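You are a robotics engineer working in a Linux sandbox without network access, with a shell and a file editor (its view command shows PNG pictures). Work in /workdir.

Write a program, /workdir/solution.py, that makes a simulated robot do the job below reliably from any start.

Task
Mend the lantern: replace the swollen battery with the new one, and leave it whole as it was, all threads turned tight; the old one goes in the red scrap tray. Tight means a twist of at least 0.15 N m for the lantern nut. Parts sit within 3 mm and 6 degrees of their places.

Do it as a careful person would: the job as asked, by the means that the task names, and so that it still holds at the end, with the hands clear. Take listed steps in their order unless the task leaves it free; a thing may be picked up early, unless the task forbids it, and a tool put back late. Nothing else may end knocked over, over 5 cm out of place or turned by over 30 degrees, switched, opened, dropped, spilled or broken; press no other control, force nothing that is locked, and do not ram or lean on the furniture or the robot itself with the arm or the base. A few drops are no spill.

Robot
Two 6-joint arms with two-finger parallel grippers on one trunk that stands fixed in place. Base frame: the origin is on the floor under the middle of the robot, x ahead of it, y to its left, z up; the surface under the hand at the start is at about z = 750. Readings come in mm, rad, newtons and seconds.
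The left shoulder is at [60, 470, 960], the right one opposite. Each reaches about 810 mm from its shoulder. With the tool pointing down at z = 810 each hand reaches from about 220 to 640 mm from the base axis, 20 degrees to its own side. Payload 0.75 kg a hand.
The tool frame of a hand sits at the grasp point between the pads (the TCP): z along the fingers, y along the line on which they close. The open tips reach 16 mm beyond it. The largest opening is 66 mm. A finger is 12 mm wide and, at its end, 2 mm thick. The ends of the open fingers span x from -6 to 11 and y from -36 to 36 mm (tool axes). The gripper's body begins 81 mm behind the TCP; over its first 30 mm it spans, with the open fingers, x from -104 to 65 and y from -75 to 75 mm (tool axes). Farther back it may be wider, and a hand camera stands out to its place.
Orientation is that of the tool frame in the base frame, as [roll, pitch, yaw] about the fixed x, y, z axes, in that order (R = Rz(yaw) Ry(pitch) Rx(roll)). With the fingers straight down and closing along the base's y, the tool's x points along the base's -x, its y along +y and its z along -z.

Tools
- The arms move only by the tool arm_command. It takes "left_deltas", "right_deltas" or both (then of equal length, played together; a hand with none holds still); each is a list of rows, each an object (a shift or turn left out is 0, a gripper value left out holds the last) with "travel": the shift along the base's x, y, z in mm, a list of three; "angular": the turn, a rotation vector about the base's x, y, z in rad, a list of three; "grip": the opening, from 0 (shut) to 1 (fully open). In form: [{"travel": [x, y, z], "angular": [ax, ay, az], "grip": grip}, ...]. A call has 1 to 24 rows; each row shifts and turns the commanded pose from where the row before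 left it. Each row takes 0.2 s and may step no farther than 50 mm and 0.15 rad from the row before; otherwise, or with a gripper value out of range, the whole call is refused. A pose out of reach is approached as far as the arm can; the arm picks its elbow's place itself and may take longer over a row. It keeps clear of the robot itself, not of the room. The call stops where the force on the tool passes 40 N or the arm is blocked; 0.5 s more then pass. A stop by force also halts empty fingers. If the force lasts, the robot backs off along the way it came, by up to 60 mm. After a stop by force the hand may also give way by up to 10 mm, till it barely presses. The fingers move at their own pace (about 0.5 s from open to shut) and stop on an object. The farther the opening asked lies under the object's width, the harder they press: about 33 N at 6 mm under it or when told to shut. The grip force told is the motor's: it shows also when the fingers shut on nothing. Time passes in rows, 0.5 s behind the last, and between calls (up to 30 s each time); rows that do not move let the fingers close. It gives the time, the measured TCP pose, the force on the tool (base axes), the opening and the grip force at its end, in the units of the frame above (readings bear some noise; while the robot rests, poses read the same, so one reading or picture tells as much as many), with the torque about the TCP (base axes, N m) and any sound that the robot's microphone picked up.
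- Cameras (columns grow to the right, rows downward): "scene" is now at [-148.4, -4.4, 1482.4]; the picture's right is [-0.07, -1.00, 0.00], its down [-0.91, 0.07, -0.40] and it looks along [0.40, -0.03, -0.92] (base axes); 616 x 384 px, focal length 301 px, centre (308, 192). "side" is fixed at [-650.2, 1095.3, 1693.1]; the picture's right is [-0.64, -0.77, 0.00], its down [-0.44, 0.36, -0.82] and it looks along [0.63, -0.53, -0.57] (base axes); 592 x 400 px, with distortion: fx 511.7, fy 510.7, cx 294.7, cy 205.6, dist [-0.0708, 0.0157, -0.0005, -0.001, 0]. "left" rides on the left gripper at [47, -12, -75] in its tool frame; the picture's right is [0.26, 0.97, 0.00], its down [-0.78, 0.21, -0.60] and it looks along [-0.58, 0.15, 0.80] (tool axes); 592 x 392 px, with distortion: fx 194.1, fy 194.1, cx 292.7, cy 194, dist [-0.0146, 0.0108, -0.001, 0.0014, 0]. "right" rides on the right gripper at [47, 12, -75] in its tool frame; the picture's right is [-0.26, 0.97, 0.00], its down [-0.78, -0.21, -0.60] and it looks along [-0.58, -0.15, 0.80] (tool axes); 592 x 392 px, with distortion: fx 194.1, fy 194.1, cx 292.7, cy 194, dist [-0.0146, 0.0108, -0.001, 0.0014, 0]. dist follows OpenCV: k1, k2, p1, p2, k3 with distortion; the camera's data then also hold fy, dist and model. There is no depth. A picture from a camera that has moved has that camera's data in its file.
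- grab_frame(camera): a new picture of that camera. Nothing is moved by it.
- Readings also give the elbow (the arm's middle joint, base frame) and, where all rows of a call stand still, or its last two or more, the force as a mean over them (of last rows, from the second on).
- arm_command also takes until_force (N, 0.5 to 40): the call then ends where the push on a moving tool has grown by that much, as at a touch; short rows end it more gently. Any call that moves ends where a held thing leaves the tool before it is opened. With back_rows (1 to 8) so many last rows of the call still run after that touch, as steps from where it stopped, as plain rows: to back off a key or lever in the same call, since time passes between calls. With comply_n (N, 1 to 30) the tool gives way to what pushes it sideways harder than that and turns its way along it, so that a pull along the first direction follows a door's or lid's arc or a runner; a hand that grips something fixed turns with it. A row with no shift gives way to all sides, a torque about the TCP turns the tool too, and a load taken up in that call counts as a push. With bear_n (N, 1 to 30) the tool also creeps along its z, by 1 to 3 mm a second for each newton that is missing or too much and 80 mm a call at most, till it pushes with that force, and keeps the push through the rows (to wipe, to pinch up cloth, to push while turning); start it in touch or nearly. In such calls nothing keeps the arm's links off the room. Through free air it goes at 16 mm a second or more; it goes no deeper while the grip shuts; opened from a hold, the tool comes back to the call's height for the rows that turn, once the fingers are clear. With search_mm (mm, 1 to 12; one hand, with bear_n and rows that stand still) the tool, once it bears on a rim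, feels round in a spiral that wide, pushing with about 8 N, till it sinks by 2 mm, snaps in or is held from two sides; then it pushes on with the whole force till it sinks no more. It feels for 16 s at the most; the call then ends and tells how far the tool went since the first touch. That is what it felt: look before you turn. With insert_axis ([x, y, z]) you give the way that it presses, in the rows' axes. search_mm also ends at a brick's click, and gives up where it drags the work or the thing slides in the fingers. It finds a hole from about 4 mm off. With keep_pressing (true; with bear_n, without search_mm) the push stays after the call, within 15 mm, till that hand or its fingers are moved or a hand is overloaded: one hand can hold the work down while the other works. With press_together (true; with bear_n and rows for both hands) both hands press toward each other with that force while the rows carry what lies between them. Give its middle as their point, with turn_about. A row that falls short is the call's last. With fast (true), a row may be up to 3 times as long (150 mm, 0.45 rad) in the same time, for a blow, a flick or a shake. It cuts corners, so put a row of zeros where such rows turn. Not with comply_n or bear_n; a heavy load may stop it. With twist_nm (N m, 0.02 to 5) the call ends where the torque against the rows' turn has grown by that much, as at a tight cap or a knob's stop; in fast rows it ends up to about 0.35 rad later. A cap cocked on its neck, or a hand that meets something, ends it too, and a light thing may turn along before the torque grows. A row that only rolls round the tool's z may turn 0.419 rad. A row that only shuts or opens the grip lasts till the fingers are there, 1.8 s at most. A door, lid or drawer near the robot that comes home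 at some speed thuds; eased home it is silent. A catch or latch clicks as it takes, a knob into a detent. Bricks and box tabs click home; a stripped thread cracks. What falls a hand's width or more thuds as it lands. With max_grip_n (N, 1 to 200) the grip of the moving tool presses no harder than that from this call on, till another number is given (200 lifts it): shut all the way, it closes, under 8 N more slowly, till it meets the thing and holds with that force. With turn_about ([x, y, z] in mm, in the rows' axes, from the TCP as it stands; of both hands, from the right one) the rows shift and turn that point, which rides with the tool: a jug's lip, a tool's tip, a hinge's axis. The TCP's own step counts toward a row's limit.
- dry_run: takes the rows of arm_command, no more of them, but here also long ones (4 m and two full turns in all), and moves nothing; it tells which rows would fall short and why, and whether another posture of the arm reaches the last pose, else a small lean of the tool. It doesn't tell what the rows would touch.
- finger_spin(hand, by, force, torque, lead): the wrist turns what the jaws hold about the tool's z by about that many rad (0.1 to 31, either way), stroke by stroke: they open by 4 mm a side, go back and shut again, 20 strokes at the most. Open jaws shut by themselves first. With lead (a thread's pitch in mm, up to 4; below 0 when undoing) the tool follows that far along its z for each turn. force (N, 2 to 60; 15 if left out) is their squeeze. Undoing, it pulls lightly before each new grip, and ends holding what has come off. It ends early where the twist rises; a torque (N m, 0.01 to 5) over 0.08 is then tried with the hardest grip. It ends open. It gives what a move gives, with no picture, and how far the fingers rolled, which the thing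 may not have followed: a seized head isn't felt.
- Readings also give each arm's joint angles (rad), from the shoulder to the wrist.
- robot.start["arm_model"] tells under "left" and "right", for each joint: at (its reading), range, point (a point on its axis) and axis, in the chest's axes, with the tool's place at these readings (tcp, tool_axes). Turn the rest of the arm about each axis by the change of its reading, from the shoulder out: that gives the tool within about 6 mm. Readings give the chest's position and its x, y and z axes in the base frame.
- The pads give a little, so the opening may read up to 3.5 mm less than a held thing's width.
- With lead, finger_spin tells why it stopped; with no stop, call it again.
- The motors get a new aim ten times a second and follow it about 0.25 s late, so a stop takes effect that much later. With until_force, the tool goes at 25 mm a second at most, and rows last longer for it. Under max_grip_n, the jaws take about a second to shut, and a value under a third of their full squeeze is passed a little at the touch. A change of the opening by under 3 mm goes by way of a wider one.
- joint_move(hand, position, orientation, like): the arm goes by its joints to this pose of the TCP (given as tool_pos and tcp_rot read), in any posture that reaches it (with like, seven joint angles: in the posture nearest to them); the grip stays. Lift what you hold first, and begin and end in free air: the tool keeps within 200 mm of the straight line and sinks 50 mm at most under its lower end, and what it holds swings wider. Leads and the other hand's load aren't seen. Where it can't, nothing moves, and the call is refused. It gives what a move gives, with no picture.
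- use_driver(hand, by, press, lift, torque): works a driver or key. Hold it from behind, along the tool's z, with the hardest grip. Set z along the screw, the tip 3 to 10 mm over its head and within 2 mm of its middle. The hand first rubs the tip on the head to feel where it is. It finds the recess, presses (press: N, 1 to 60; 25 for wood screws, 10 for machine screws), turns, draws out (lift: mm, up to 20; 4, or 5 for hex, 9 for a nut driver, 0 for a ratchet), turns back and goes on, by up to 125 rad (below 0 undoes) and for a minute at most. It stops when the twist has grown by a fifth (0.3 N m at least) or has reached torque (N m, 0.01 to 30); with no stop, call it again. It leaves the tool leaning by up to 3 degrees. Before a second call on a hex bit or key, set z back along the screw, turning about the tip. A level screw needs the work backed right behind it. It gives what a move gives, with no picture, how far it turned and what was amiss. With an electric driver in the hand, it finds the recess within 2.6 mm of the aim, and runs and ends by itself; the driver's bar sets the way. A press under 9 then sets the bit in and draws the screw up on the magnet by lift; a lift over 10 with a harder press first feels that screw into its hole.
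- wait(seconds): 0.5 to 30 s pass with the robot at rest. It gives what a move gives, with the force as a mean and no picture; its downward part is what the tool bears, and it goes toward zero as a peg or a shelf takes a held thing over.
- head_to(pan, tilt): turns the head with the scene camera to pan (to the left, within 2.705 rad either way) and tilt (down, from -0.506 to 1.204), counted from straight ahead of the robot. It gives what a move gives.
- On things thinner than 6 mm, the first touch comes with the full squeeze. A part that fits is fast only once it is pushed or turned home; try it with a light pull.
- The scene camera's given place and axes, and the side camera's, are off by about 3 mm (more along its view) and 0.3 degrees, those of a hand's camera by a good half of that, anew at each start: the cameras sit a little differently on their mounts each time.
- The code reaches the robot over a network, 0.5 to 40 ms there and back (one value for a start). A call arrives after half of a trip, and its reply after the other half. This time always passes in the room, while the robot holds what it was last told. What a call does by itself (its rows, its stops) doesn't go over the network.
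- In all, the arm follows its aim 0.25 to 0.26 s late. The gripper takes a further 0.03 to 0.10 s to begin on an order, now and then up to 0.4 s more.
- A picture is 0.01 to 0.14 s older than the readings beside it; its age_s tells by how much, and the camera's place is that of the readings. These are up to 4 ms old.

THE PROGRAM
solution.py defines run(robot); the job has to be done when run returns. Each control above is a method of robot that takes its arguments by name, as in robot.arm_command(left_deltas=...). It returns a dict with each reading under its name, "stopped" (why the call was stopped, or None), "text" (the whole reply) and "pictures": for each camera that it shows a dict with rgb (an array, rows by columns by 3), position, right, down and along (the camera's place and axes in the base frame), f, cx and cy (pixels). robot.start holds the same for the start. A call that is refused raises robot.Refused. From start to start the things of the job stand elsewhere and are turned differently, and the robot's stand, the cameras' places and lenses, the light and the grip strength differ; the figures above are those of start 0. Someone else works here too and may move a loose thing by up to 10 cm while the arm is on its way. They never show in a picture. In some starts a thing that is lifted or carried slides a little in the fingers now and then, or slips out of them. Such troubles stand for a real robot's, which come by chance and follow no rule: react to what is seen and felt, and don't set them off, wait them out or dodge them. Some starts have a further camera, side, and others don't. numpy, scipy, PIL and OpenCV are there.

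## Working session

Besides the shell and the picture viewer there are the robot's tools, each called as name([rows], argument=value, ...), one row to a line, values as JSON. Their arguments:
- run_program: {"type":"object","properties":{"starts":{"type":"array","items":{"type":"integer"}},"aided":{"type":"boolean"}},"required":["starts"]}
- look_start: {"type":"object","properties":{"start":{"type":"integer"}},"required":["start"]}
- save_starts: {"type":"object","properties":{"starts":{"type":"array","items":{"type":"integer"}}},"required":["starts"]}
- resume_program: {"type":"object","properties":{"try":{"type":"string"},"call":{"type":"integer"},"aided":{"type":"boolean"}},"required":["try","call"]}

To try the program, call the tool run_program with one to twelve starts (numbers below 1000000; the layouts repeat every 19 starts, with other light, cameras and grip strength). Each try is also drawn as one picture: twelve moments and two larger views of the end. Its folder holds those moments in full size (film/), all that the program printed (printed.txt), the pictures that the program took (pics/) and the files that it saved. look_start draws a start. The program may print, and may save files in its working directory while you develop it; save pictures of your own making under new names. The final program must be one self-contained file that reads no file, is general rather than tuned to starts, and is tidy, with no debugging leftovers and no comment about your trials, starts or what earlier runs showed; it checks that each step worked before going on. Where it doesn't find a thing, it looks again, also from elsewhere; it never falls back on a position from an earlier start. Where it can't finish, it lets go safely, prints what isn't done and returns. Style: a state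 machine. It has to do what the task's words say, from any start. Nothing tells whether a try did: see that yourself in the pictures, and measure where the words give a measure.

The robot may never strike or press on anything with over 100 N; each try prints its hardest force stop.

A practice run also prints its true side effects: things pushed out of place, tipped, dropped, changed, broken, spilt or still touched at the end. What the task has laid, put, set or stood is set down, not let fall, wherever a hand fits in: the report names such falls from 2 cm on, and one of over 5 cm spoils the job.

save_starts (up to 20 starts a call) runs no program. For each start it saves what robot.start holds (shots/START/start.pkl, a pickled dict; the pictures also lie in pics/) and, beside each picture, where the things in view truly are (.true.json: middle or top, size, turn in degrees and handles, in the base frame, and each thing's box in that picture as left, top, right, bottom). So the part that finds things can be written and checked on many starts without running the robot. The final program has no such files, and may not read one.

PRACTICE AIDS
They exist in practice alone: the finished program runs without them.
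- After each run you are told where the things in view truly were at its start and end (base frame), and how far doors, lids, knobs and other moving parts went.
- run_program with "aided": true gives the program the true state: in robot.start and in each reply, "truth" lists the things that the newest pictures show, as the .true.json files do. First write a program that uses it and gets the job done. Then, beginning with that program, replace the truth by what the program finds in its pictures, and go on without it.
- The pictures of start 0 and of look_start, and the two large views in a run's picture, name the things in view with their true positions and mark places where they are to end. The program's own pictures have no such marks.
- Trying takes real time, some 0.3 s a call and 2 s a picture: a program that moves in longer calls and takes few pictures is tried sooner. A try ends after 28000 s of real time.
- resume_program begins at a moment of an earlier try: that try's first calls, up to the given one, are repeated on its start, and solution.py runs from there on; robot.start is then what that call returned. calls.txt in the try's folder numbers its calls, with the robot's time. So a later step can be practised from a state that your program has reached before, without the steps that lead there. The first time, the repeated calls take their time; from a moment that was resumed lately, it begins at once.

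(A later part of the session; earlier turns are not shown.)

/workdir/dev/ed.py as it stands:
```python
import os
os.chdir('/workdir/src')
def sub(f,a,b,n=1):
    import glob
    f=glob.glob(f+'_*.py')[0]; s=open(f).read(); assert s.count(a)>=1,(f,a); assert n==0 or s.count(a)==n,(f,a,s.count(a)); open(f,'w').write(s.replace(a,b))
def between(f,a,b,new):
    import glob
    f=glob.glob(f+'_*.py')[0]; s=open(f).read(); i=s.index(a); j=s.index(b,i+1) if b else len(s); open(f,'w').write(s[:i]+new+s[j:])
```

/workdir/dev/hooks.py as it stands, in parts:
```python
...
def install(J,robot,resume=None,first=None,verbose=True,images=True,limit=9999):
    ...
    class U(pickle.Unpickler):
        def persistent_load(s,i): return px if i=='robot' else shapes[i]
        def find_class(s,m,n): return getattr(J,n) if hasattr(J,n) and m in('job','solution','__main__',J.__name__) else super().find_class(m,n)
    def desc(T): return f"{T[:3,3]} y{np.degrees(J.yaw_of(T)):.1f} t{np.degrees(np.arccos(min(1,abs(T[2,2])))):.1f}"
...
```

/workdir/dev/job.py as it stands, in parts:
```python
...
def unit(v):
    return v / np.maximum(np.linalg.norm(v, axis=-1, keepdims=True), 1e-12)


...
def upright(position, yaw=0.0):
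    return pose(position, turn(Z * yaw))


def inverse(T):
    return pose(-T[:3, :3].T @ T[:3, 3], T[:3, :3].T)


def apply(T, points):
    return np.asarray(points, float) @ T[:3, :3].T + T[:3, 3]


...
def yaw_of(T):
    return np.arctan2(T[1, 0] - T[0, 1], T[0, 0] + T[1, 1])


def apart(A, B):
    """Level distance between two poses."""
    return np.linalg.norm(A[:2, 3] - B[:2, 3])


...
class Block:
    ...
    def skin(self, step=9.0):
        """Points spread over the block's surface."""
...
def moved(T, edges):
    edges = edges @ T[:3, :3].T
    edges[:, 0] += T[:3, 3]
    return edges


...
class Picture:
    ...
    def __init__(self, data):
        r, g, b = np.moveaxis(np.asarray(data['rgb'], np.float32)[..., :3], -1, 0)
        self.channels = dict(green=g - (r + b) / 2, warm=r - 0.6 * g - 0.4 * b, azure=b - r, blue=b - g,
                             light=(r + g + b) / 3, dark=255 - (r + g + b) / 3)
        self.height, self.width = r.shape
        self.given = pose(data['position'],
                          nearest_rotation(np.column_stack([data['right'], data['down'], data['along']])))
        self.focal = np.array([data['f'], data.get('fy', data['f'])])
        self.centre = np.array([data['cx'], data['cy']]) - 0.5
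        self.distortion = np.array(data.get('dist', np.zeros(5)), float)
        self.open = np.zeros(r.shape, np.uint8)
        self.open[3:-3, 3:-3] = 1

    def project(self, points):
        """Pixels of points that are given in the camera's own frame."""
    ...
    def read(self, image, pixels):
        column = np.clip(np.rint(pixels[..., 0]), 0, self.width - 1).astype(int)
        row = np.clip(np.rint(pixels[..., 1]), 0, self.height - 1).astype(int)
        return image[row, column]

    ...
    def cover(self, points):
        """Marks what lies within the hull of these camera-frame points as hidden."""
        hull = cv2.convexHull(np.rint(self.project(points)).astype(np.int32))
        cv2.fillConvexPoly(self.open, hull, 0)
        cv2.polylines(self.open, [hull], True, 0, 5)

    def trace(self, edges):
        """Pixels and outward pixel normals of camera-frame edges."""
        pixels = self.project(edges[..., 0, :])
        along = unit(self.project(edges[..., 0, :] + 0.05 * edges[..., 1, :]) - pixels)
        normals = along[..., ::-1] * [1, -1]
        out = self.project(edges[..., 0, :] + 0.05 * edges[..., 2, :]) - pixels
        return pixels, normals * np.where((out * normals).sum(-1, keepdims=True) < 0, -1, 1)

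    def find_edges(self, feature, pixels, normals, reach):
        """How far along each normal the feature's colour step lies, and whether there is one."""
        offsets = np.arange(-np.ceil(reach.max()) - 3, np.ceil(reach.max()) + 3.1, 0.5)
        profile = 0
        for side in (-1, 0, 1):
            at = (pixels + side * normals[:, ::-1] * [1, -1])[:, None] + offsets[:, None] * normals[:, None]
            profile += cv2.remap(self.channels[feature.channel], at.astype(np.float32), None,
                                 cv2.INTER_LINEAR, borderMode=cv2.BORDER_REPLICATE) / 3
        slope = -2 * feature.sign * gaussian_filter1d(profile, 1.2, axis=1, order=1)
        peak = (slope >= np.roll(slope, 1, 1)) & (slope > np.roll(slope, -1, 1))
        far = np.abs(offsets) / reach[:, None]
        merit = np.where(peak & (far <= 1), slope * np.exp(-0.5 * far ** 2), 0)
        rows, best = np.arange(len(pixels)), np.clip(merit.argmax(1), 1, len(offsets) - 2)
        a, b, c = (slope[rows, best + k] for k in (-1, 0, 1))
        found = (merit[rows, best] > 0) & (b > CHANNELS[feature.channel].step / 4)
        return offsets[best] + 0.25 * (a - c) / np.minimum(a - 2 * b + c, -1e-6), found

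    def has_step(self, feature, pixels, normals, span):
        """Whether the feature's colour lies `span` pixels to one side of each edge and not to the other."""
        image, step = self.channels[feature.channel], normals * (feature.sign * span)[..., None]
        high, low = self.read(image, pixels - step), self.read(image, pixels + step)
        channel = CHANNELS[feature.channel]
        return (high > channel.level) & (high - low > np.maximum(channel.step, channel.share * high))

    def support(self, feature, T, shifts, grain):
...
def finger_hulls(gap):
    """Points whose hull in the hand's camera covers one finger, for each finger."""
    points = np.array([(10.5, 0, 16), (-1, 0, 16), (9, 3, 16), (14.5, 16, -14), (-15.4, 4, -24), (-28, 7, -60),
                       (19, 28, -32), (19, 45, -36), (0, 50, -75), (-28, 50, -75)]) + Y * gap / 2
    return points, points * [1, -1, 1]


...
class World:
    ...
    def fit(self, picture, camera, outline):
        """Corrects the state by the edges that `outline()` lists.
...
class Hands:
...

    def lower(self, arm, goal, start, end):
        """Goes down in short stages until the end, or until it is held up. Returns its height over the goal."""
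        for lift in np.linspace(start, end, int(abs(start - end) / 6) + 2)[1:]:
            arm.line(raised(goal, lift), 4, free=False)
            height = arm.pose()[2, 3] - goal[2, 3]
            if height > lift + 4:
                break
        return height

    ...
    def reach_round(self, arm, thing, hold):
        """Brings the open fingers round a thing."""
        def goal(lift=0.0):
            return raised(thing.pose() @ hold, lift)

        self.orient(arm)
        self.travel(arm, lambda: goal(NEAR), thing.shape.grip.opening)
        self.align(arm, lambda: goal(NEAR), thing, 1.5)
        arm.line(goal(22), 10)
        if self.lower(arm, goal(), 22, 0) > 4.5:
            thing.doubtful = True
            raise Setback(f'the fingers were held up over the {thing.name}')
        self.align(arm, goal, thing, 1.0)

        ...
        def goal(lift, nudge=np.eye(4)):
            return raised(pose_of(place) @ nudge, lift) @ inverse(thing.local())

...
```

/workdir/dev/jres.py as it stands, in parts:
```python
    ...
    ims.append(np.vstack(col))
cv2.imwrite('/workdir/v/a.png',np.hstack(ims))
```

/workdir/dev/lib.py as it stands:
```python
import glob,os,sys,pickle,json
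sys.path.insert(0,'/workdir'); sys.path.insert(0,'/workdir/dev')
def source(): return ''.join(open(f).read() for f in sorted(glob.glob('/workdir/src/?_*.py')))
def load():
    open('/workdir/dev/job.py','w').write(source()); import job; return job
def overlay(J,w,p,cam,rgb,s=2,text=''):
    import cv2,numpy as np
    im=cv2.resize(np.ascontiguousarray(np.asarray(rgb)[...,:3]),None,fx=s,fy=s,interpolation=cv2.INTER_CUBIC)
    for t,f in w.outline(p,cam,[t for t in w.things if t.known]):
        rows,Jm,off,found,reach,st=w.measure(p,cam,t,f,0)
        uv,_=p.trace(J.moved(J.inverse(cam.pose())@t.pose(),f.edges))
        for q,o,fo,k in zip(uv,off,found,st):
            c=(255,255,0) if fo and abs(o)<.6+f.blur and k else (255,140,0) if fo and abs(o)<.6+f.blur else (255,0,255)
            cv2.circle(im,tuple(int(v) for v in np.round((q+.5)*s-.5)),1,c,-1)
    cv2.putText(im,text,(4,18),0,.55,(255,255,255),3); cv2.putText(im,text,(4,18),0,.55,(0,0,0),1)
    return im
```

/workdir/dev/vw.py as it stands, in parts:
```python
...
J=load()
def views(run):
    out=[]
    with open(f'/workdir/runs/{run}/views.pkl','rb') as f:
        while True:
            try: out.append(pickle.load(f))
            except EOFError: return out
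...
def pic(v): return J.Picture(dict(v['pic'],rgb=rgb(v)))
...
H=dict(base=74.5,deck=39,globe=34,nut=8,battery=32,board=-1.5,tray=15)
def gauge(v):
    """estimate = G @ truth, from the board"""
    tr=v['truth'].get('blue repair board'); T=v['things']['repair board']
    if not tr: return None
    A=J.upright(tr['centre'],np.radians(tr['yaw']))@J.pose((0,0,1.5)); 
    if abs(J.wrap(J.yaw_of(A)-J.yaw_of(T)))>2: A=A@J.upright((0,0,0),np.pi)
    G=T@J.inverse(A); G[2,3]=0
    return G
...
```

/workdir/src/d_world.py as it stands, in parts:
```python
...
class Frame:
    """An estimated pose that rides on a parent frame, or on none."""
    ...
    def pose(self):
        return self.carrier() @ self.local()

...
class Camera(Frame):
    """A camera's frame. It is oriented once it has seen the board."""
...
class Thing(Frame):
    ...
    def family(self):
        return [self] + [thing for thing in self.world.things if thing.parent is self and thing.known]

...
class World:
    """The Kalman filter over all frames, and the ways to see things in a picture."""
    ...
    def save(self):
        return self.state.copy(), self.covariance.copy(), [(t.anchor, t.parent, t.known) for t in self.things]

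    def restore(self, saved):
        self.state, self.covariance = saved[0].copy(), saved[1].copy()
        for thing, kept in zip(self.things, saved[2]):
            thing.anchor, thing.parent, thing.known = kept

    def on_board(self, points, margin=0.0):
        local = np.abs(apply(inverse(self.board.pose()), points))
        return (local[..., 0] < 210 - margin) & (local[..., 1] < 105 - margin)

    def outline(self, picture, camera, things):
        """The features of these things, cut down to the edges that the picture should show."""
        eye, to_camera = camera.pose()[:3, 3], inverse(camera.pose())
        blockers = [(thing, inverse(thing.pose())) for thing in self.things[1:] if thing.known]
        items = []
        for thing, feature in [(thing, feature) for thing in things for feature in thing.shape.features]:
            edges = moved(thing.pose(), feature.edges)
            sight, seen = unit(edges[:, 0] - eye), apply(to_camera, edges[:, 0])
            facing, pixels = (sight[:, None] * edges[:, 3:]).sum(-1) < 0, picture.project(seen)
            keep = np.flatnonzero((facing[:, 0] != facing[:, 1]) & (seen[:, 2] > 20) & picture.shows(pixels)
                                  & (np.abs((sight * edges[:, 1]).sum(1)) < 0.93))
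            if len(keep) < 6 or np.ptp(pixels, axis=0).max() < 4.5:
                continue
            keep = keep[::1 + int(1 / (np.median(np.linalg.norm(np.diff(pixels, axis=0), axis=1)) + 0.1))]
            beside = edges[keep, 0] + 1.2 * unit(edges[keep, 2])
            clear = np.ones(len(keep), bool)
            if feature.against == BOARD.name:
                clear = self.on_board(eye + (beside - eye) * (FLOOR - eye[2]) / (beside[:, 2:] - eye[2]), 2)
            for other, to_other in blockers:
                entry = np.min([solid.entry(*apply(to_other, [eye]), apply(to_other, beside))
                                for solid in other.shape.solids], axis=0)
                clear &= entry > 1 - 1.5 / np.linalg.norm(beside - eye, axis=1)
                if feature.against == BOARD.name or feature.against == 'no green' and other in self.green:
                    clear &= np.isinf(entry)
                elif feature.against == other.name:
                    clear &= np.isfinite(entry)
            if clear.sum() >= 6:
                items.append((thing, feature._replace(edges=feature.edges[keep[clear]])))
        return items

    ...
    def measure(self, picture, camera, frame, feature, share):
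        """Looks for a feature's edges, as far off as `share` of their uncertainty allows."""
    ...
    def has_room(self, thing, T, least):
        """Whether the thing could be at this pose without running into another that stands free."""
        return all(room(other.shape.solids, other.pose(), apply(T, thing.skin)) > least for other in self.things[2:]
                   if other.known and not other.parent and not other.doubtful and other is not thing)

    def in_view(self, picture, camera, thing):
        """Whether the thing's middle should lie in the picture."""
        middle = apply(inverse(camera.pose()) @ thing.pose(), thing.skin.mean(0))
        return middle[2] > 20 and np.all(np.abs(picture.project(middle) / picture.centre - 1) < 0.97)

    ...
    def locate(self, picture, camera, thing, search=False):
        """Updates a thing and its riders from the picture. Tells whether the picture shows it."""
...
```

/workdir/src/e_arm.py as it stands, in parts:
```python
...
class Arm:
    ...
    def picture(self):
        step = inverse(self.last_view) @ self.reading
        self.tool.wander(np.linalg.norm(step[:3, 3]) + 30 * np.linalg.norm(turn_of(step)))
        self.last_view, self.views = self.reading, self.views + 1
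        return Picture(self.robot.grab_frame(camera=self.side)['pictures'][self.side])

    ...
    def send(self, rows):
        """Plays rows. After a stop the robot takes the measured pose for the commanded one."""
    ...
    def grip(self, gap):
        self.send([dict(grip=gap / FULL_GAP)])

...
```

resume_program(try="017_start16", call=432, aided=true)

```text
start 16: the program ran to its end; ended at 552 s after 11 calls; force stops 0; side effects: none; picture: runs/018_start16/film.png
truly, at the start (base frame, mm): lantern base middle [312.0, 57.0, 830.0], turned -117.0 degrees; new battery middle [356.0, -103.0, 788.0], turned -79.0 degrees; lantern deck middle [313.0, 57.0, 845.0], turned -117.0 degrees; lantern globe middle [313.0, 57.0, 864.0], turned -117.0 degrees; lantern nut middle [313.0, 57.0, 906.0], turned -117.0 degrees; red scrap tray inside top [334.0, -334.0, 754.0], turned -69.0 degrees; tweezers middle [479.0, -128.0, 755.0], turned 76.0 degrees; tweezer leaf middle [481.0, -141.0, 754.0], turned to -0.0 degrees (shut 0.0, open 4.0); red scrap tray middle [334.0, -334.0, 765.0], turned -69.0 degrees; blue repair board middle [317.0, -2.0, 754.0], turned -89.0 degrees; red probe lead middle [505.0, -38.0, 753.0]; red test probe middle [544.0, -54.0, 755.0], turned 97.0 degrees; desoldering pump middle [606.0, -275.0, 763.0], turned -173.0 degrees; empty bulb housing middle [550.0, -372.0, 769.0], turned 71.0 degrees; bridge rectifier middle [612.0, -140.0, 752.0], turned -98.0 degrees; thread seal tape spool middle [611.0, -80.0, 763.0], turned -90.0 degrees
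truly, at the end (base frame, mm): lantern base middle [304.0, 61.0, 830.0], turned -117.0 degrees; lantern deck middle [304.0, 62.0, 845.0], turned -117.0 degrees; lantern globe middle [377.0, -1.0, 790.0], turned -89.0 degrees; lantern nut middle [321.0, -57.0, 764.0], turned -7.0 degrees; swollen battery middle [338.0, -332.0, 786.0], turned -23.0 degrees; red scrap tray inside top [334.0, -334.0, 754.0], turned -69.0 degrees; blue repair board middle [318.0, -3.0, 754.0], turned -89.0 degrees; driver chip middle [483.0, -20.0, 751.0], turned -50.0 degrees; red probe lead middle [505.0, -38.0, 753.0]; tweezers middle [479.0, -128.0, 755.0], turned 76.0 degrees; tweezer leaf middle [481.0, -141.0, 754.0], turned to -0.0 degrees (shut 0.0, open 4.0); red test probe middle [544.0, -54.0, 755.0], turned 97.0 degrees; black probe lead middle [546.0, 69.0, 754.0]; red tester clip middle [534.0, 102.0, 755.0], turned -98.0 degrees; amber screwdriver middle [614.0, -7.0, 757.0], turned -151.0 degrees; faulty led board middle [587.0, 62.0, 778.0], turned -104.0 degrees
truly, parts that move: tweezer leaf turns from 0 (shut) to 4 (open) degrees: -0 at the start, -0 to -0 on the way, -0 at the end; iron strip switch turns from -12 (shut) to 12 (open) degrees: -12 at the start, -12 to -12 on the way, -12 at the end
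start [372.7, -12.4, 830.1] [1018, 909, 0, 892, -66, 1295, 220] [-7.7, 9.3, -0.9] [-0.03, -0.1, -0.02] None
down0 [373.7, -14.0, 830.0] [1018, 909, 0, 890, -68, 1286, 220] [3.8, -6.6, 2.6] [0.19, 0.24, -0.03] None
down1 [372.7, -12.8, 825.7] [1018, 909, 0, 904, -68, 1274, 220] [1.3, -1.1, 1.3] [0.13, 0.16, 0.03] None
down2 [373.5, -14.0, 825.6] [1018, 911, 0, 904, -68, 1267, 220] [2.4, -3.4, 3.4] [0.2, 0.22, 0.02] None
down3 [373.7, -14.5, 824.2] [1019, 911, 0, 909, -68, 1258, 222] [2.6, -4.3, 2.7] [0.2, 0.17, 0.03] None
down4 [373.1, -13.7, 820.6] [1019, 911, 0, 922, -68, 1248, 222] [3.3, -4.7, 3.3] [0.21, 0.21, -0.02] None
down5 [373.1, -13.5, 819.1] [1019, 913, 0, 922, -68, 1244, 222] [-2.3, 4.0, 2.6] [0.22, 0.24, 0.01] None
```

```bash
cd /workdir; cp -r src src_v3; cd dev; python - <<'E'
from ed import *
sub('e','''        self.send([dict(grip=gap / FULL_GAP)])''','''        self.send([dict(grip=min(1.0, gap / FULL_GAP))])''')
sub('g','''    def lower(self, arm, goal, start, end):
        """Goes down in short stages until the end, or until it is held up. Returns its height over the goal."""''','''    def lower(self, arm, goal, start, end, give=4):
        """Goes down in short stages, to the end or until it stays behind by `give`. Returns its height over the goal."""''')
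sub('g','if height > lift + 4:','if height > lift + give:')
sub('g','if self.lower(arm, goal(), 22, 0) > 4.5:','if self.lower(arm, goal(), 22, 0, 8) > 8:')
E
cat vw.py; python - <<'E'
import pickle
s=pickle.load(open('/workdir/shots/0/start.pkl','rb'))
print(s['arm_model']['left'])
E
ls /workdir/runs | tr '\n' ' '
```

```text
import pickle,numpy as np,cv2,glob
from lib import load
J=load()
def views(run):
    out=[]
    with open(f'/workdir/runs/{run}/views.pkl','rb') as f:
        while True:
            try: out.append(pickle.load(f))
            except EOFError: return out
def rgb(v): return cv2.imdecode(v['jpg'],1)
def pic(v): return J.Picture(dict(v['pic'],rgb=rgb(v)))
def rect(v,T,o,u,w,ur,wr,s=6):
    """picture warped onto plane o+a*u+b*w of frame T"""
    a,b=np.meshgrid(np.arange(ur[0],ur[1],1/s),np.arange(wr[1],wr[0],-1/s))
    P=np.array(o)+a[...,None]*u+b[...,None]*w
    px=pic(v).project(J.apply(J.inverse(v['cam'])@T,P))
    im=cv2.remap(rgb(v),px.astype(np.float32),None,cv2.INTER_CUBIC)
    for k in range(int(np.ceil(ur[0]/10))*10,ur[1],10): im[::6,int((k-ur[0])*s)]=(255,255,0) if k else (255,0,255)
    for k in range(int(np.ceil(wr[0]/10))*10,wr[1],10): im[min(int((wr[1]-k)*s),len(im)-1),::6]=(255,255,0) if k else (255,0,255)
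    cv2.putText(im,str(v['n']),(2,12),0,.45,(255,255,255),1)
    return im
H=dict(base=74.5,deck=39,globe=34,nut=8,battery=32,board=-1.5,tray=15)
def gauge(v):
    """estimate = G @ truth, from the board"""
    tr=v['truth'].get('blue repair board'); T=v['things']['repair board']
    if not tr: return None
    A=J.upright(tr['centre'],np.radians(tr['yaw']))@J.pose((0,0,1.5)); 
    if abs(J.wrap(J.yaw_of(A)-J.yaw_of(T)))>2: A=A@J.upright((0,0,0),np.pi)
    G=T@J.inverse(A); G[2,3]=0
    return G
def true(v,name):
    tr=v['truth'].get(name); G=gauge(v)
    if not tr or G is None or 'centre' not in tr: return None
    return G@J.upright(tr['centre'],np.radians(tr['yaw']))@J.pose((0,0,-H[name.split()[-1]]))
{'at': [0.01937, -0.15237, 0.0, 1.60308, -0.00157, 1.6996, 0.01798], 'range': [[-3.05433, 3.05433], [-1.81514, 1.22173], [0.0, 0.0], [0.03491, 3.10669], [-3.05433, 3.05433], [-1.8326, 2.19911], [-3.05433, 3.05433]], 'point': [[60.0, 470.0, -48.1], [60.0, 470.0, 0.0], [60.0, 470.0, 0.0], [73.3, 469.7, 305.6], [271.8, 465.9, 329.5], [371.1, 464.0, 341.5], [370.2, 464.1, 236.8]], 'axis': [[0.0, 0.0, -1.0], [0.0194, 0.9998, 0.0], [0.0, 0.0, 0.0], [0.0194, 0.9998, 0.0], [-0.9926, 0.0192, -0.1198], [0.0192, 0.9998, 0.0015], [0.0087, -0.0017, 1.0]], 'slides': [False, False, False, False, False, False, False], 'tcp': [369.4, 464.3, 141.8], 'tool_axes': [[-1.0, 0.0005, 0.0079], [0.0005, 1.0, 0.0017], [-0.0079, 0.0017, -1.0]]}
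002_start0 003_start0 004_start1 004_start4 005_start0 006_start0 006_start15 007_start0 007_start4 008_start0 008_start15 009_start0 009_start14 009_start15 010_start0 011_start1 011_start12 011_start14 011_start3 011_start5 011_start6 011_start8 011_start9 012_start12 013_start12 014_start12 015_start1 016_start1 016_start10 016_start11 016_start12 016_start14 016_start2 016_start3 016_start7 017_start13 017_start15 017_start16 017_start17 017_start18 017_start20 017_start22 017_start33 018_start16 
```

```bash
cd /workdir/dev; cat > bench.py <<'E'
"""scores of things at their right poses (pos) and after fits from wrong poses (neg)"""
import sys,glob,os
from vw import *
def setup(v):
    w=J.World(); cam=J.Camera(w,v['cam'],[.001]*3+[.3]*3); cam.oriented=True; p=pic(v)
    tool=J.Frame(w,v['tool'],[1e-4]*6) if v['tool'] is not None else None
    held=None
    if tool:
        for h in J.finger_hulls(v['gap']): p.cover(J.apply(J.inverse(v['cam'])@v['tool'],h))
    for t in w.things:
        T=v['things'].get(t.name)
        if T is None: continue
        B=v['things']['lantern base'] if 'lantern base' in v['things'] else None
        if tool and t.shape.grip and np.linalg.norm(J.apply(T,[0,0,t.shape.grip.height])-v['tool'][:3,3])<14 and any(abs(v['gap']-x)<4 for x in t.shape.grip.widths):
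            t.put(J.inverse(v['tool'])@T,t.shape.grip.play/2,tool); held=t
        elif t.shape.grip and B is not None and J.apart(T,B)<30: t.put(J.inverse(B)@T,J.SEATED,w.base)
        elif t is w.old: t.put(J.inverse(v['things']['scrap tray'])@T,J.SEATED,w.tray) if J.apart(T,v['things']['scrap tray'])<50 else t.put(T,J.SLIDING/5)
        else: t.put(T,J.SLIDING/5)
    return w,p,cam,held
def right(v,t):
    """is the estimate right, as far as the truth tells"""
    tr=v['truth'].get({'scrap tray':'red scrap tray'}.get(t.name,t.name)); G=gauge(v)
    if not tr or G is None or 'centre' not in tr: return None
    return np.linalg.norm(J.apply(t.pose(),[0,0,H[t.name.split()[-1]]])-J.apply(G,tr['centre']))<5
if __name__=='__main__':
    rng=np.random.default_rng(0); out=[]
    for run in sys.argv[2:]:
        for k,v in enumerate(views(run)):
            w,p,cam,held=setup(v)
            for t in ([held] if held else [])+[t for t in w.things[1:] if t.known and not t.parent]:
                ok=right(v,t); s=w.save()
                if ok is not False:
                    sh,n=w.fit(p,cam,lambda:w.outline(p,cam,t.family())); w.restore(s)
                    if n: out.append(dict(run=run,n=v['n'],name=t.name,held=t is held,pos=True,share=sh,count=n,inview=w.in_view(p,cam,t),ok=ok,head=v['tool'] is None))
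                    if n and k%4==0 and t is not held:
                        a=rng.uniform(0,7); T=J.upright(t.pose()[:3,3]+rng.uniform(30,90)*np.array([np.cos(a),np.sin(a),0]),J.yaw_of(t.pose())+rng.normal()*.3)
                        if w.has_room(t,T,0) and (t is w.tray or w.on_board(T[:3,3],20)):
                            t.put(T,J.SLIDING/5); s2=w.save(); iv=w.in_view(p,cam,t)
                            sh,n=w.fit(p,cam,lambda:w.outline(p,cam,t.family())); w.restore(s2)
                            if n:
                                seen=w.locate(p,cam,t); 
                                out.append(dict(run=run,n=v['n'],name=t.name,held=False,pos=False,share=sh,count=n,inview=iv,seen=seen,doubt=t.doubtful,off=J.apart(t.pose(),v['things'][t.name]),head=v['tool'] is None)); t.doubtful=False
                            w.restore(s)
                if t is held:
                    for solid in t.shape.solids: p.cover(J.apply(J.inverse(cam.pose())@t.pose(),solid.skin()))
    pickle.dump(out,open(sys.argv[1],'wb'))
E
cat > bench.sh <<'E'
#!/bin/bash
export OMP_NUM_THREADS=1
python -c "import lib; lib.load()"
python bench.py /tmp/$1_a.pkl 017_start20 017_start15 017_start18 016_start1 016_start10 016_start14 &
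python bench.py /tmp/$1_b.pkl 017_start16 017_start22 017_start33 016_start11 016_start7 016_start12 ; wait
E
cat > benchr.py <<'E'
import pickle,sys,glob,numpy as np
R=sum((pickle.load(open(f,'rb')) for f in glob.glob(f'/tmp/{sys.argv[1]}_?.pkl')),[])
for name in sorted({r['name'] for r in R}):
    for held in (False,True):
        P=np.array([r['share'] for r in R if r['name']==name and r['held']==held and r['pos'] and r['count']>=20 and r['inview']])
        Q=np.array([r['share'] for r in R if r['name']==name and r['held']==held and r['pos'] and r['count']>=30 and not r['inview']])
        N=[r for r in R if r['name']==name and not r['pos'] and r['count']>=30 and r['inview'] and not held]
        if len(P): print(f"{name:16s}{'H' if held else ' '} pos n{len(P):4d}",np.percentile(P,[0,1,5,50]).round(2),f'<.45:{(P<.45).sum():3d} | edge n{len(Q):4d} <.2:{(Q<.2).sum():2d}',
            f"| neg n{len(N):3d} {np.percentile([r['share'] for r in N],[50,90,100]).round(2)} false {sum(r['seen'] and r['off']>6 for r in N)} doubt {sum(r['doubt'] for r in N)}" if N else '')
if len(sys.argv)>2:
    for r in sorted([r for r in R if r['pos'] and r['count']>=20 and (r['inview'] or r['count']>=30 and r['share']<.2)],key=lambda r:r['share'])[:int(sys.argv[2])]: print(r['run'],r['n'],r['name'],'H'*r['held'],round(r['share'],2),r['count'],r['inview'],r['ok'],'head'*r['head'])
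    for r in R:
        if not r['pos'] and r['seen'] and r['off']>6: print('FALSE',r['run'],r['n'],r['name'],round(r['share'],2),r['count'],r['inview'],round(r['off']),'head'*r['head'])
E
chmod +x bench.sh; time ./bench.sh b0; python benchr.py b0 40
```

```text
lantern base      pos n 974 [0.25 0.51 0.62 0.88] <.45:  2 | edge n  45 <.2: 4 | neg n159 [0.01 0.06 0.12] false 1 doubt 155
lantern deck      pos n 206 [0.23 0.29 0.47 0.89] <.45: 11 | edge n  42 <.2: 1 | neg n 15 [0.02 0.04 0.1 ] false 0 doubt 15
lantern deck    H pos n 114 [0.62 0.65 0.74 0.85] <.45:  0 | edge n   0 <.2: 0 
lantern globe     pos n 227 [0.13 0.18 0.53 1.  ] <.45: 11 | edge n   5 <.2: 0 | neg n 17 [0.   0.06 0.15] false 0 doubt 17
lantern globe   H pos n  89 [0.7  0.75 0.82 0.92] <.45:  0 | edge n   0 <.2: 0 
lantern nut       pos n 343 [0.17 0.43 0.53 0.79] <.45:  8 | edge n   2 <.2: 0 | neg n 28 [0.   0.   0.08] false 0 doubt 28
lantern nut     H pos n 129 [0.14 0.15 0.47 0.82] <.45:  7 | edge n   0 <.2: 0 
new battery       pos n 438 [0.38 0.46 0.61 0.82] <.45:  3 | edge n  27 <.2: 0 | neg n 47 [0.   0.03 0.22] false 0 doubt 46
new battery     H pos n  64 [0.71 0.76 0.82 0.92] <.45:  0 | edge n   0 <.2: 0 
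scrap tray        pos n 458 [0.13 0.33 0.48 0.81] <.45: 14 | edge n  82 <.2: 3 | neg n107 [0.01 0.08 0.39] false 0 doubt 100
swollen battery   pos n  67 [0.15 0.16 0.45 0.71] <.45:  4 | edge n   0 <.2: 0 | neg n  5 [0.   0.08 0.13] false 0 doubt 5
swollen battery H pos n  93 [0.32 0.37 0.52 0.75] <.45:  2 | edge n   0 <.2: 0 
017_start22 333 lantern deck  0.0 30 False True 
017_start16 276 lantern base  0.03 59 False True 
016_start14 102 scrap tray  0.05 43 False True 
017_start20 455 lantern base  0.06 32 False True 
016_start10 33 scrap tray  0.08 36 False None 
016_start14 39 scrap tray  0.09 43 False True 
017_start15 156 lantern base  0.12 41 False True 
017_start20 281 scrap tray  0.13 31 True True 
016_start11 263 lantern globe  0.13 23 True True 
016_start1 392 lantern base  0.13 51 False True 
017_start20 111 lantern nut H 0.14 51 True True 
017_start15 256 lantern globe  0.14 35 True None 
017_start20 109 lantern nut H 0.15 51 True True 
017_start20 121 lantern nut H 0.15 51 True True 
017_start33 327 lantern globe  0.15 20 True True 
017_start15 261 swollen battery  0.15 39 True True head
017_start20 289 swollen battery  0.16 65 True None head
017_start20 455 lantern nut H 0.16 52 True True 
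017_start20 245 scrap tray  0.17 30 True True 
016_start1 203 lantern nut  0.17 29 True True 
017_start20 263 scrap tray  0.23 31 True True 
016_start14 296 lantern deck  0.23 61 True True 
017_start16 181 lantern base  0.25 74 True True 
017_start33 332 lantern globe  0.25 32 True True 
016_start7 233 lantern deck  0.25 36 True True 
017_start16 237 lantern nut  0.26 27 True True 
017_start33 239 lantern globe  0.27 37 True True 
017_start33 235 lantern globe  0.27 22 True True 
016_start1 233 scrap tray  0.28 32 True True 
017_start33 228 lantern globe  0.28 32 True True 
017_start33 297 lantern deck  0.29 82 True True 
016_start14 299 lantern deck  0.32 51 True True 
017_start20 303 swollen battery H 0.32 80 True None 
017_start20 405 scrap tray  0.33 99 True True 
016_start11 260 lantern globe  0.33 30 True True 
017_start20 411 scrap tray  0.34 85 True True 
016_start7 237 lantern deck  0.34 44 True True 
016_start14 289 lantern deck  0.35 85 True True 
017_start33 301 lantern deck  0.36 65 True True 
017_start15 318 scrap tray  0.36 99 True None 
FALSE 017_start15 421 lantern base 0.0 29 True 42 
FALSE 017_start18 315 scrap tray 0.0 29 True 34 
FALSE 016_start11 164 lantern base 0.0 48 True 39 
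real	1m8.060s
user	2m13.810s
sys	0m0.836s
```

```bash
cd /workdir/dev; cat > bv.py <<'E'
"""bv.py run:n:name ... -> crops round a thing, raw and with overlay"""
import sys
from bench import *
from lib import overlay
tiles=[]
for a in sys.argv[1:]:
    run,n,name=a.split(':'); run=run.replace('_','_start'); v=[v for v in views(run) if v['n']==int(n)][0]
    w,p,cam,held=setup(v); t=getattr(w,name)
    if held and held is not t:
        for solid in held.shape.solids: p.cover(J.apply(J.inverse(cam.pose())@held.pose(),solid.skin()))
    sh,cnt=w.fit(p,cam,lambda:w.outline(p,cam,t.family()))
    uv=np.concatenate([p.trace(J.moved(J.inverse(cam.pose())@o.pose(),f.edges))[0] for o,f in w.outline(p,cam,t.family())])
    c=(uv.min(0)+uv.max(0))/2; r=max(np.ptp(uv,axis=0).max()/2+12,30); s=250/(2*r)
    im=overlay(J,w,p,cam,rgb(v),3)
    M=np.array([[s/3,0,125-c[0]*s],[0,s/3,125-c[1]*s]])
    o=cv2.warpAffine(im,M,(250,250),flags=cv2.INTER_AREA); M[:,:2]*=3; raw=cv2.warpAffine(rgb(v),M,(250,250),flags=cv2.INTER_CUBIC)
    cv2.putText(o,f'{a} {sh:.2f}',(2,12),0,.4,(255,255,255),1); tiles.append(np.vstack([o,raw]))
while len(tiles)%6 and len(tiles)>6: tiles.append(0*tiles[0])
cv2.imwrite('/workdir/v/a.png',np.vstack([np.hstack(tiles[k:k+6]) for k in range(0,len(tiles),6)])[...,::-1])
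E
python bv.py 017_22:333:deck 017_16:276:base 016_14:102:tray 016_11:263:globe 016_1:392:base 017_20:111:nut 016_1:203:nut 016_14:296:deck 017_16:181:base 017_33:239:globe 016_7:233:deck 017_20:405:tray
```

```text
(no output)
```

View /workdir/v/a.png

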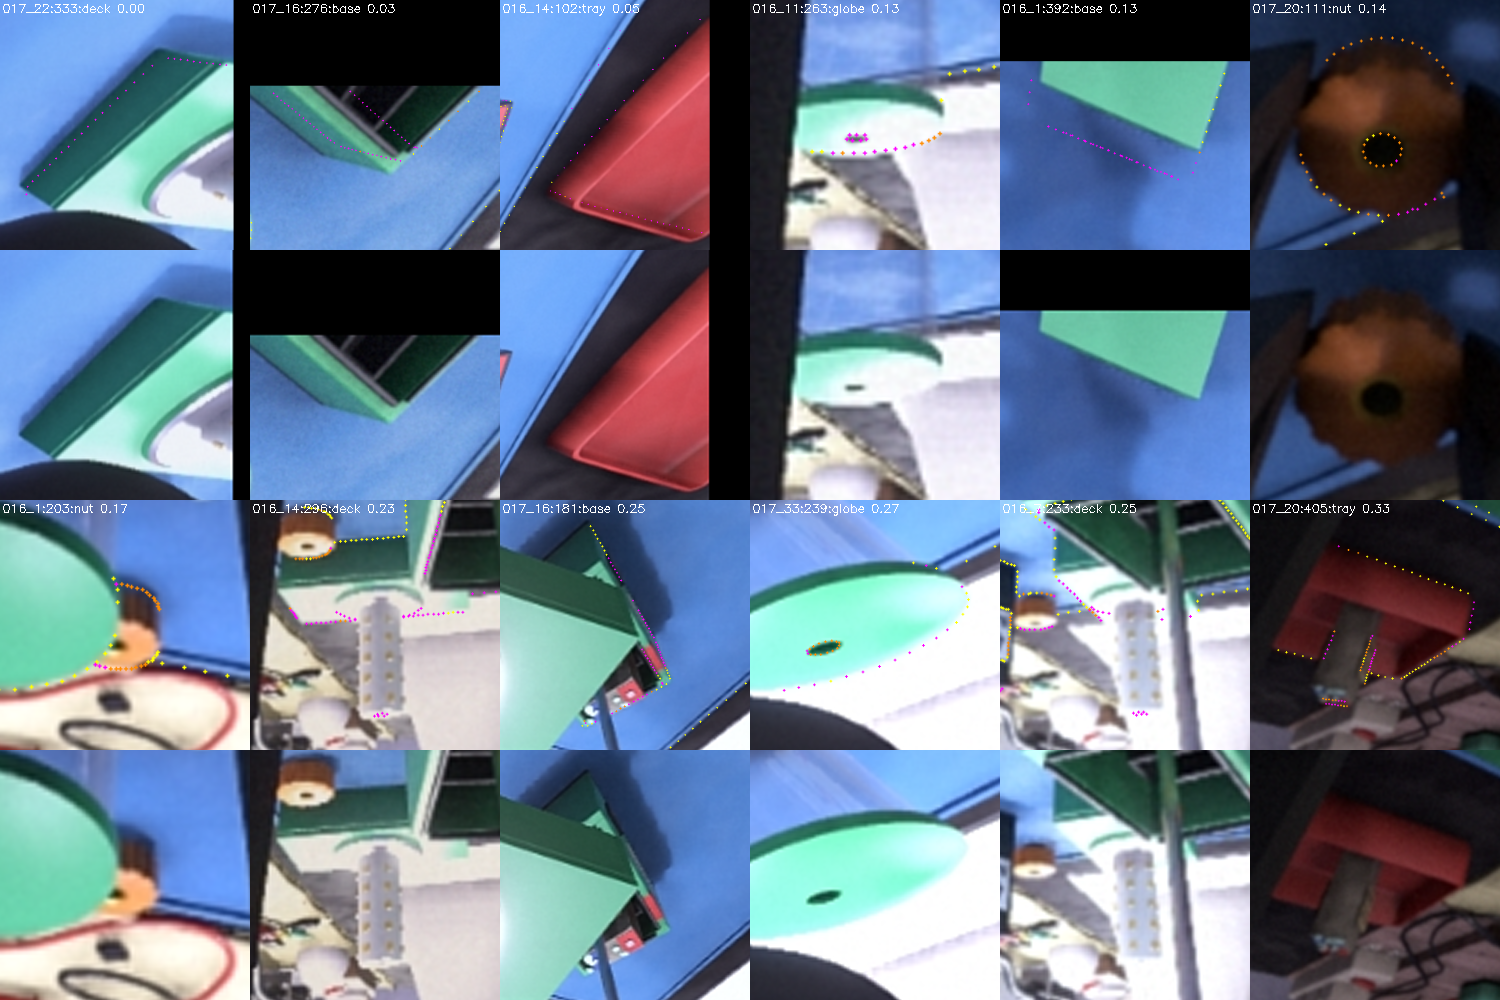

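```bash
cd /workdir/dev; python - <<'E'
from ed import *
sub('b','''        self.height, self.width = r.shape
''','''        self.exposure = np.clip(cv2.dilate(np.max([r, g, b], 0), np.ones((5, 5))) / 130, 0.35, 1)
        self.glare = (np.min([r, g, b], 0) > 215) & (g > 240)
        self.height, self.width = r.shape
''')
sub('b','''        found = (merit[rows, best] > 0) & (b > CHANNELS[feature.channel].step / 4)
''','''        found = (merit[rows, best] > 0) & (b > self.read(self.exposure, pixels) * CHANNELS[feature.channel].step / 4)
''')
sub('b','''        channel = CHANNELS[feature.channel]
        return (high > channel.level) & (high - low > np.maximum(channel.step, channel.share * high))
''','''        channel, scale = CHANNELS[feature.channel], self.read(self.exposure, pixels - step)
        return (high > scale * channel.level) & (high - low > np.maximum(scale * channel.step, channel.share * high))
''')
sub('d','''            clear = np.ones(len(keep), bool)
            if feature.against == BOARD.name:
                clear = self.on_board(''','''            within = picture.project(apply(to_camera, edges[keep, 0] - 2 * feature.sign * unit(edges[keep, 2])))
            clear = ~picture.read(picture.glare, within) | (feature.channel == 'light')
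            if feature.against == BOARD.name:
                clear &= self.on_board(''')
E
./bench.sh b1; python benchr.py b1 30
```

```text
lantern base      pos n 974 [0.24 0.51 0.63 0.88] <.45:  2 | edge n  44 <.2: 4 | neg n160 [0.01 0.06 0.15] false 1 doubt 158
lantern deck      pos n 204 [0.23 0.48 0.63 0.89] <.45:  2 | edge n  42 <.2: 1 | neg n 16 [0.02 0.05 0.1 ] false 0 doubt 16
lantern deck    H pos n 114 [0.62 0.65 0.73 0.85] <.45:  0 | edge n   0 <.2: 0 
lantern globe     pos n 222 [0.15 0.29 0.64 1.  ] <.45:  6 | edge n   5 <.2: 0 | neg n 14 [0.   0.08 0.15] false 0 doubt 14
lantern globe   H pos n  89 [0.7  0.75 0.82 0.92] <.45:  0 | edge n   0 <.2: 0 
lantern nut       pos n 342 [0.21 0.44 0.59 0.82] <.45:  5 | edge n   2 <.2: 0 | neg n 29 [0.   0.   0.08] false 0 doubt 29
lantern nut     H pos n 129 [0.41 0.47 0.71 0.84] <.45:  2 | edge n   0 <.2: 0 
new battery       pos n 438 [0.39 0.46 0.61 0.83] <.45:  3 | edge n  27 <.2: 0 | neg n 49 [0.   0.04 0.31] false 0 doubt 47
new battery     H pos n  64 [0.82 0.82 0.86 0.93] <.45:  0 | edge n   0 <.2: 0 
scrap tray        pos n 458 [0.36 0.47 0.52 0.83] <.45:  3 | edge n  82 <.2: 3 | neg n106 [0.01 0.07 0.39] false 0 doubt 99
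swollen battery   pos n  67 [0.23 0.25 0.56 0.77] <.45:  3 | edge n   0 <.2: 0 | neg n  4 [0.   0.09 0.13] false 0 doubt 4
swollen battery H pos n  93 [0.59 0.59 0.63 0.77] <.45:  0 | edge n   0 <.2: 0 
017_start22 333 lantern deck  0.0 30 False True 
017_start16 276 lantern base  0.04 61 False True 
016_start14 102 scrap tray  0.05 43 False True 
017_start20 455 lantern base  0.06 32 False True 
016_start14 39 scrap tray  0.09 43 False True 
016_start1 392 lantern base  0.13 51 False True 
017_start15 156 lantern base  0.15 41 False True 
017_start33 327 lantern globe  0.15 20 True True 
016_start10 33 scrap tray  0.19 36 False None 
016_start1 203 lantern nut  0.21 29 True True 
017_start15 261 swollen battery  0.23 39 True True head
016_start14 296 lantern deck  0.23 61 True True 
017_start16 181 lantern base  0.24 73 True True 
017_start16 237 lantern nut  0.26 27 True True 
017_start20 289 swollen battery  0.26 65 True None head
017_start33 235 lantern globe  0.27 22 True True 
017_start33 332 lantern globe  0.29 28 True True 
016_start14 299 lantern deck  0.32 51 True True 
017_start33 228 lantern globe  0.32 28 True True 
017_start33 320 lantern globe  0.33 33 True True 
017_start33 239 lantern globe  0.34 35 True True 
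017_start15 318 scrap tray  0.36 99 True None 
017_start18 250 new battery  0.39 38 True True 
017_start18 244 new battery  0.4 45 True True 
016_start1 104 lantern nut H 0.41 51 True True 
017_start20 460 lantern nut  0.42 24 True None head
016_start12 365 lantern base  0.42 31 True True 
017_start20 109 lantern nut H 0.42 51 True True 
017_start18 254 new battery  0.43 42 True True 
017_start18 240 scrap tray  0.43 60 True True 
FALSE 017_start15 421 lantern base 0.0 29 True 42 
FALSE 017_start18 315 scrap tray 0.0 29 True 34 
FALSE 016_start11 164 lantern base 0.0 48 True 39 
```

```bash
cd /workdir/dev; python bv.py 016_1:104:nut 017_20:109:nut 017_15:261:old 017_20:289:old 017_18:250:new 016_12:365:base; python - <<'E'
from bench import *
for run,n,name in (('016_start1',104,'nut'),('017_start20',109,'nut'),('017_start20',245,'old'),('017_start20',263,'old'),('017_start20',284,'old'),('017_start18',250,'new')):
    v=[v for v in views(run) if v['n']==n][0]; w,p,cam,held=setup(v); t=getattr(w,name)
    print(run,n,w.fit(p,cam,lambda:w.outline(p,cam,[t])))
    for o,f in w.outline(p,cam,[t]):
        rows,Jm,off,found,reach,st=w.measure(p,cam,o,f,0); uv,nr=p.trace(J.moved(J.inverse(cam.pose())@o.pose(),f.edges))
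        hi=p.read(p.channels[f.channel],uv-2*f.sign*nr); lo=p.read(p.channels[f.channel],uv+2*f.sign*nr)
        print('  ',f.channel,len(off),'found',np.mean(found&(abs(off)<.6+f.blur)).round(2),'step',st.mean().round(2),'hi',np.percentile(hi,[20,50,80]).round(),'lo',np.percentile(lo,[20,50,80]).round(),'exp',np.median(p.read(p.exposure,uv)).round(2))
E
```

```text
016_start1 104 (np.float64(0.406832298136646), 51)
   warm 34 found 0.44 step 0.32 hi [26. 36. 51.] lo [11. 17. 27.] exp 1.0
   light 16 found 0.75 step 0.75 hi [39. 56. 65.] lo [22. 28. 31.] exp 0.7
017_start20 109 (np.float64(0.422360248447205), 51)
   warm 35 found 0.34 step 0.34 hi [21. 28. 43.] lo [-0. 23. 53.] exp 1.0
   light 16 found 0.62 step 0.69 hi [20. 30. 41.] lo [14. 16. 18.] exp 0.41
017_start20 245 (np.float64(0.7725295577287987), 139)
   azure 62 found 0.77 step 0.84 hi [42. 58. 68.] lo [-4.  2.  7.] exp 0.86
   warm 25 found 0.84 step 0.88 hi [20. 37. 71.] lo [-38. -19.   1.] exp 0.86
   light 52 found 0.88 step 0.73 hi [29. 32. 40.] lo [12. 19. 35.] exp 0.35
017_start20 263 (np.float64(0.7249654355125419), 136)
   azure 61 found 0.72 step 0.82 hi [41. 57. 72.] lo [-4.  1.  6.] exp 0.89
   warm 23 found 0.83 step 0.83 hi [22. 46. 72.] lo [-34. -19.   2.] exp 0.9
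   light 52 found 0.79 step 0.75 hi [32. 35. 40.] lo [14. 20. 50.] exp 0.35
017_start20 284 (np.float64(0.6650717703349283), 112)
   azure 45 found 0.58 step 0.73 hi [23. 58. 84.] lo [-2.  1.  3.] exp 0.98
   warm 15 found 0.73 step 0.8 hi [29. 54. 67.] lo [-37. -15.   1.] exp 1.0
   light 52 found 0.79 step 0.75 hi [34. 38. 42.] lo [13. 23. 84.] exp 0.37
017_start18 250 (np.float64(0.39473684210526316), 38)
   warm 9 found 0.0 step 0.0 hi [ 9. 15. 17.] lo [2. 7. 9.] exp 1.0
   blue 9 found 0.0 step 0.0 hi [15. 16. 18.] lo [10. 10. 12.] exp 1.0
   light 20 found 1.0 step 0.75 hi [ 65. 144. 164.] lo [ 41.  55. 117.] exp 1.0
```

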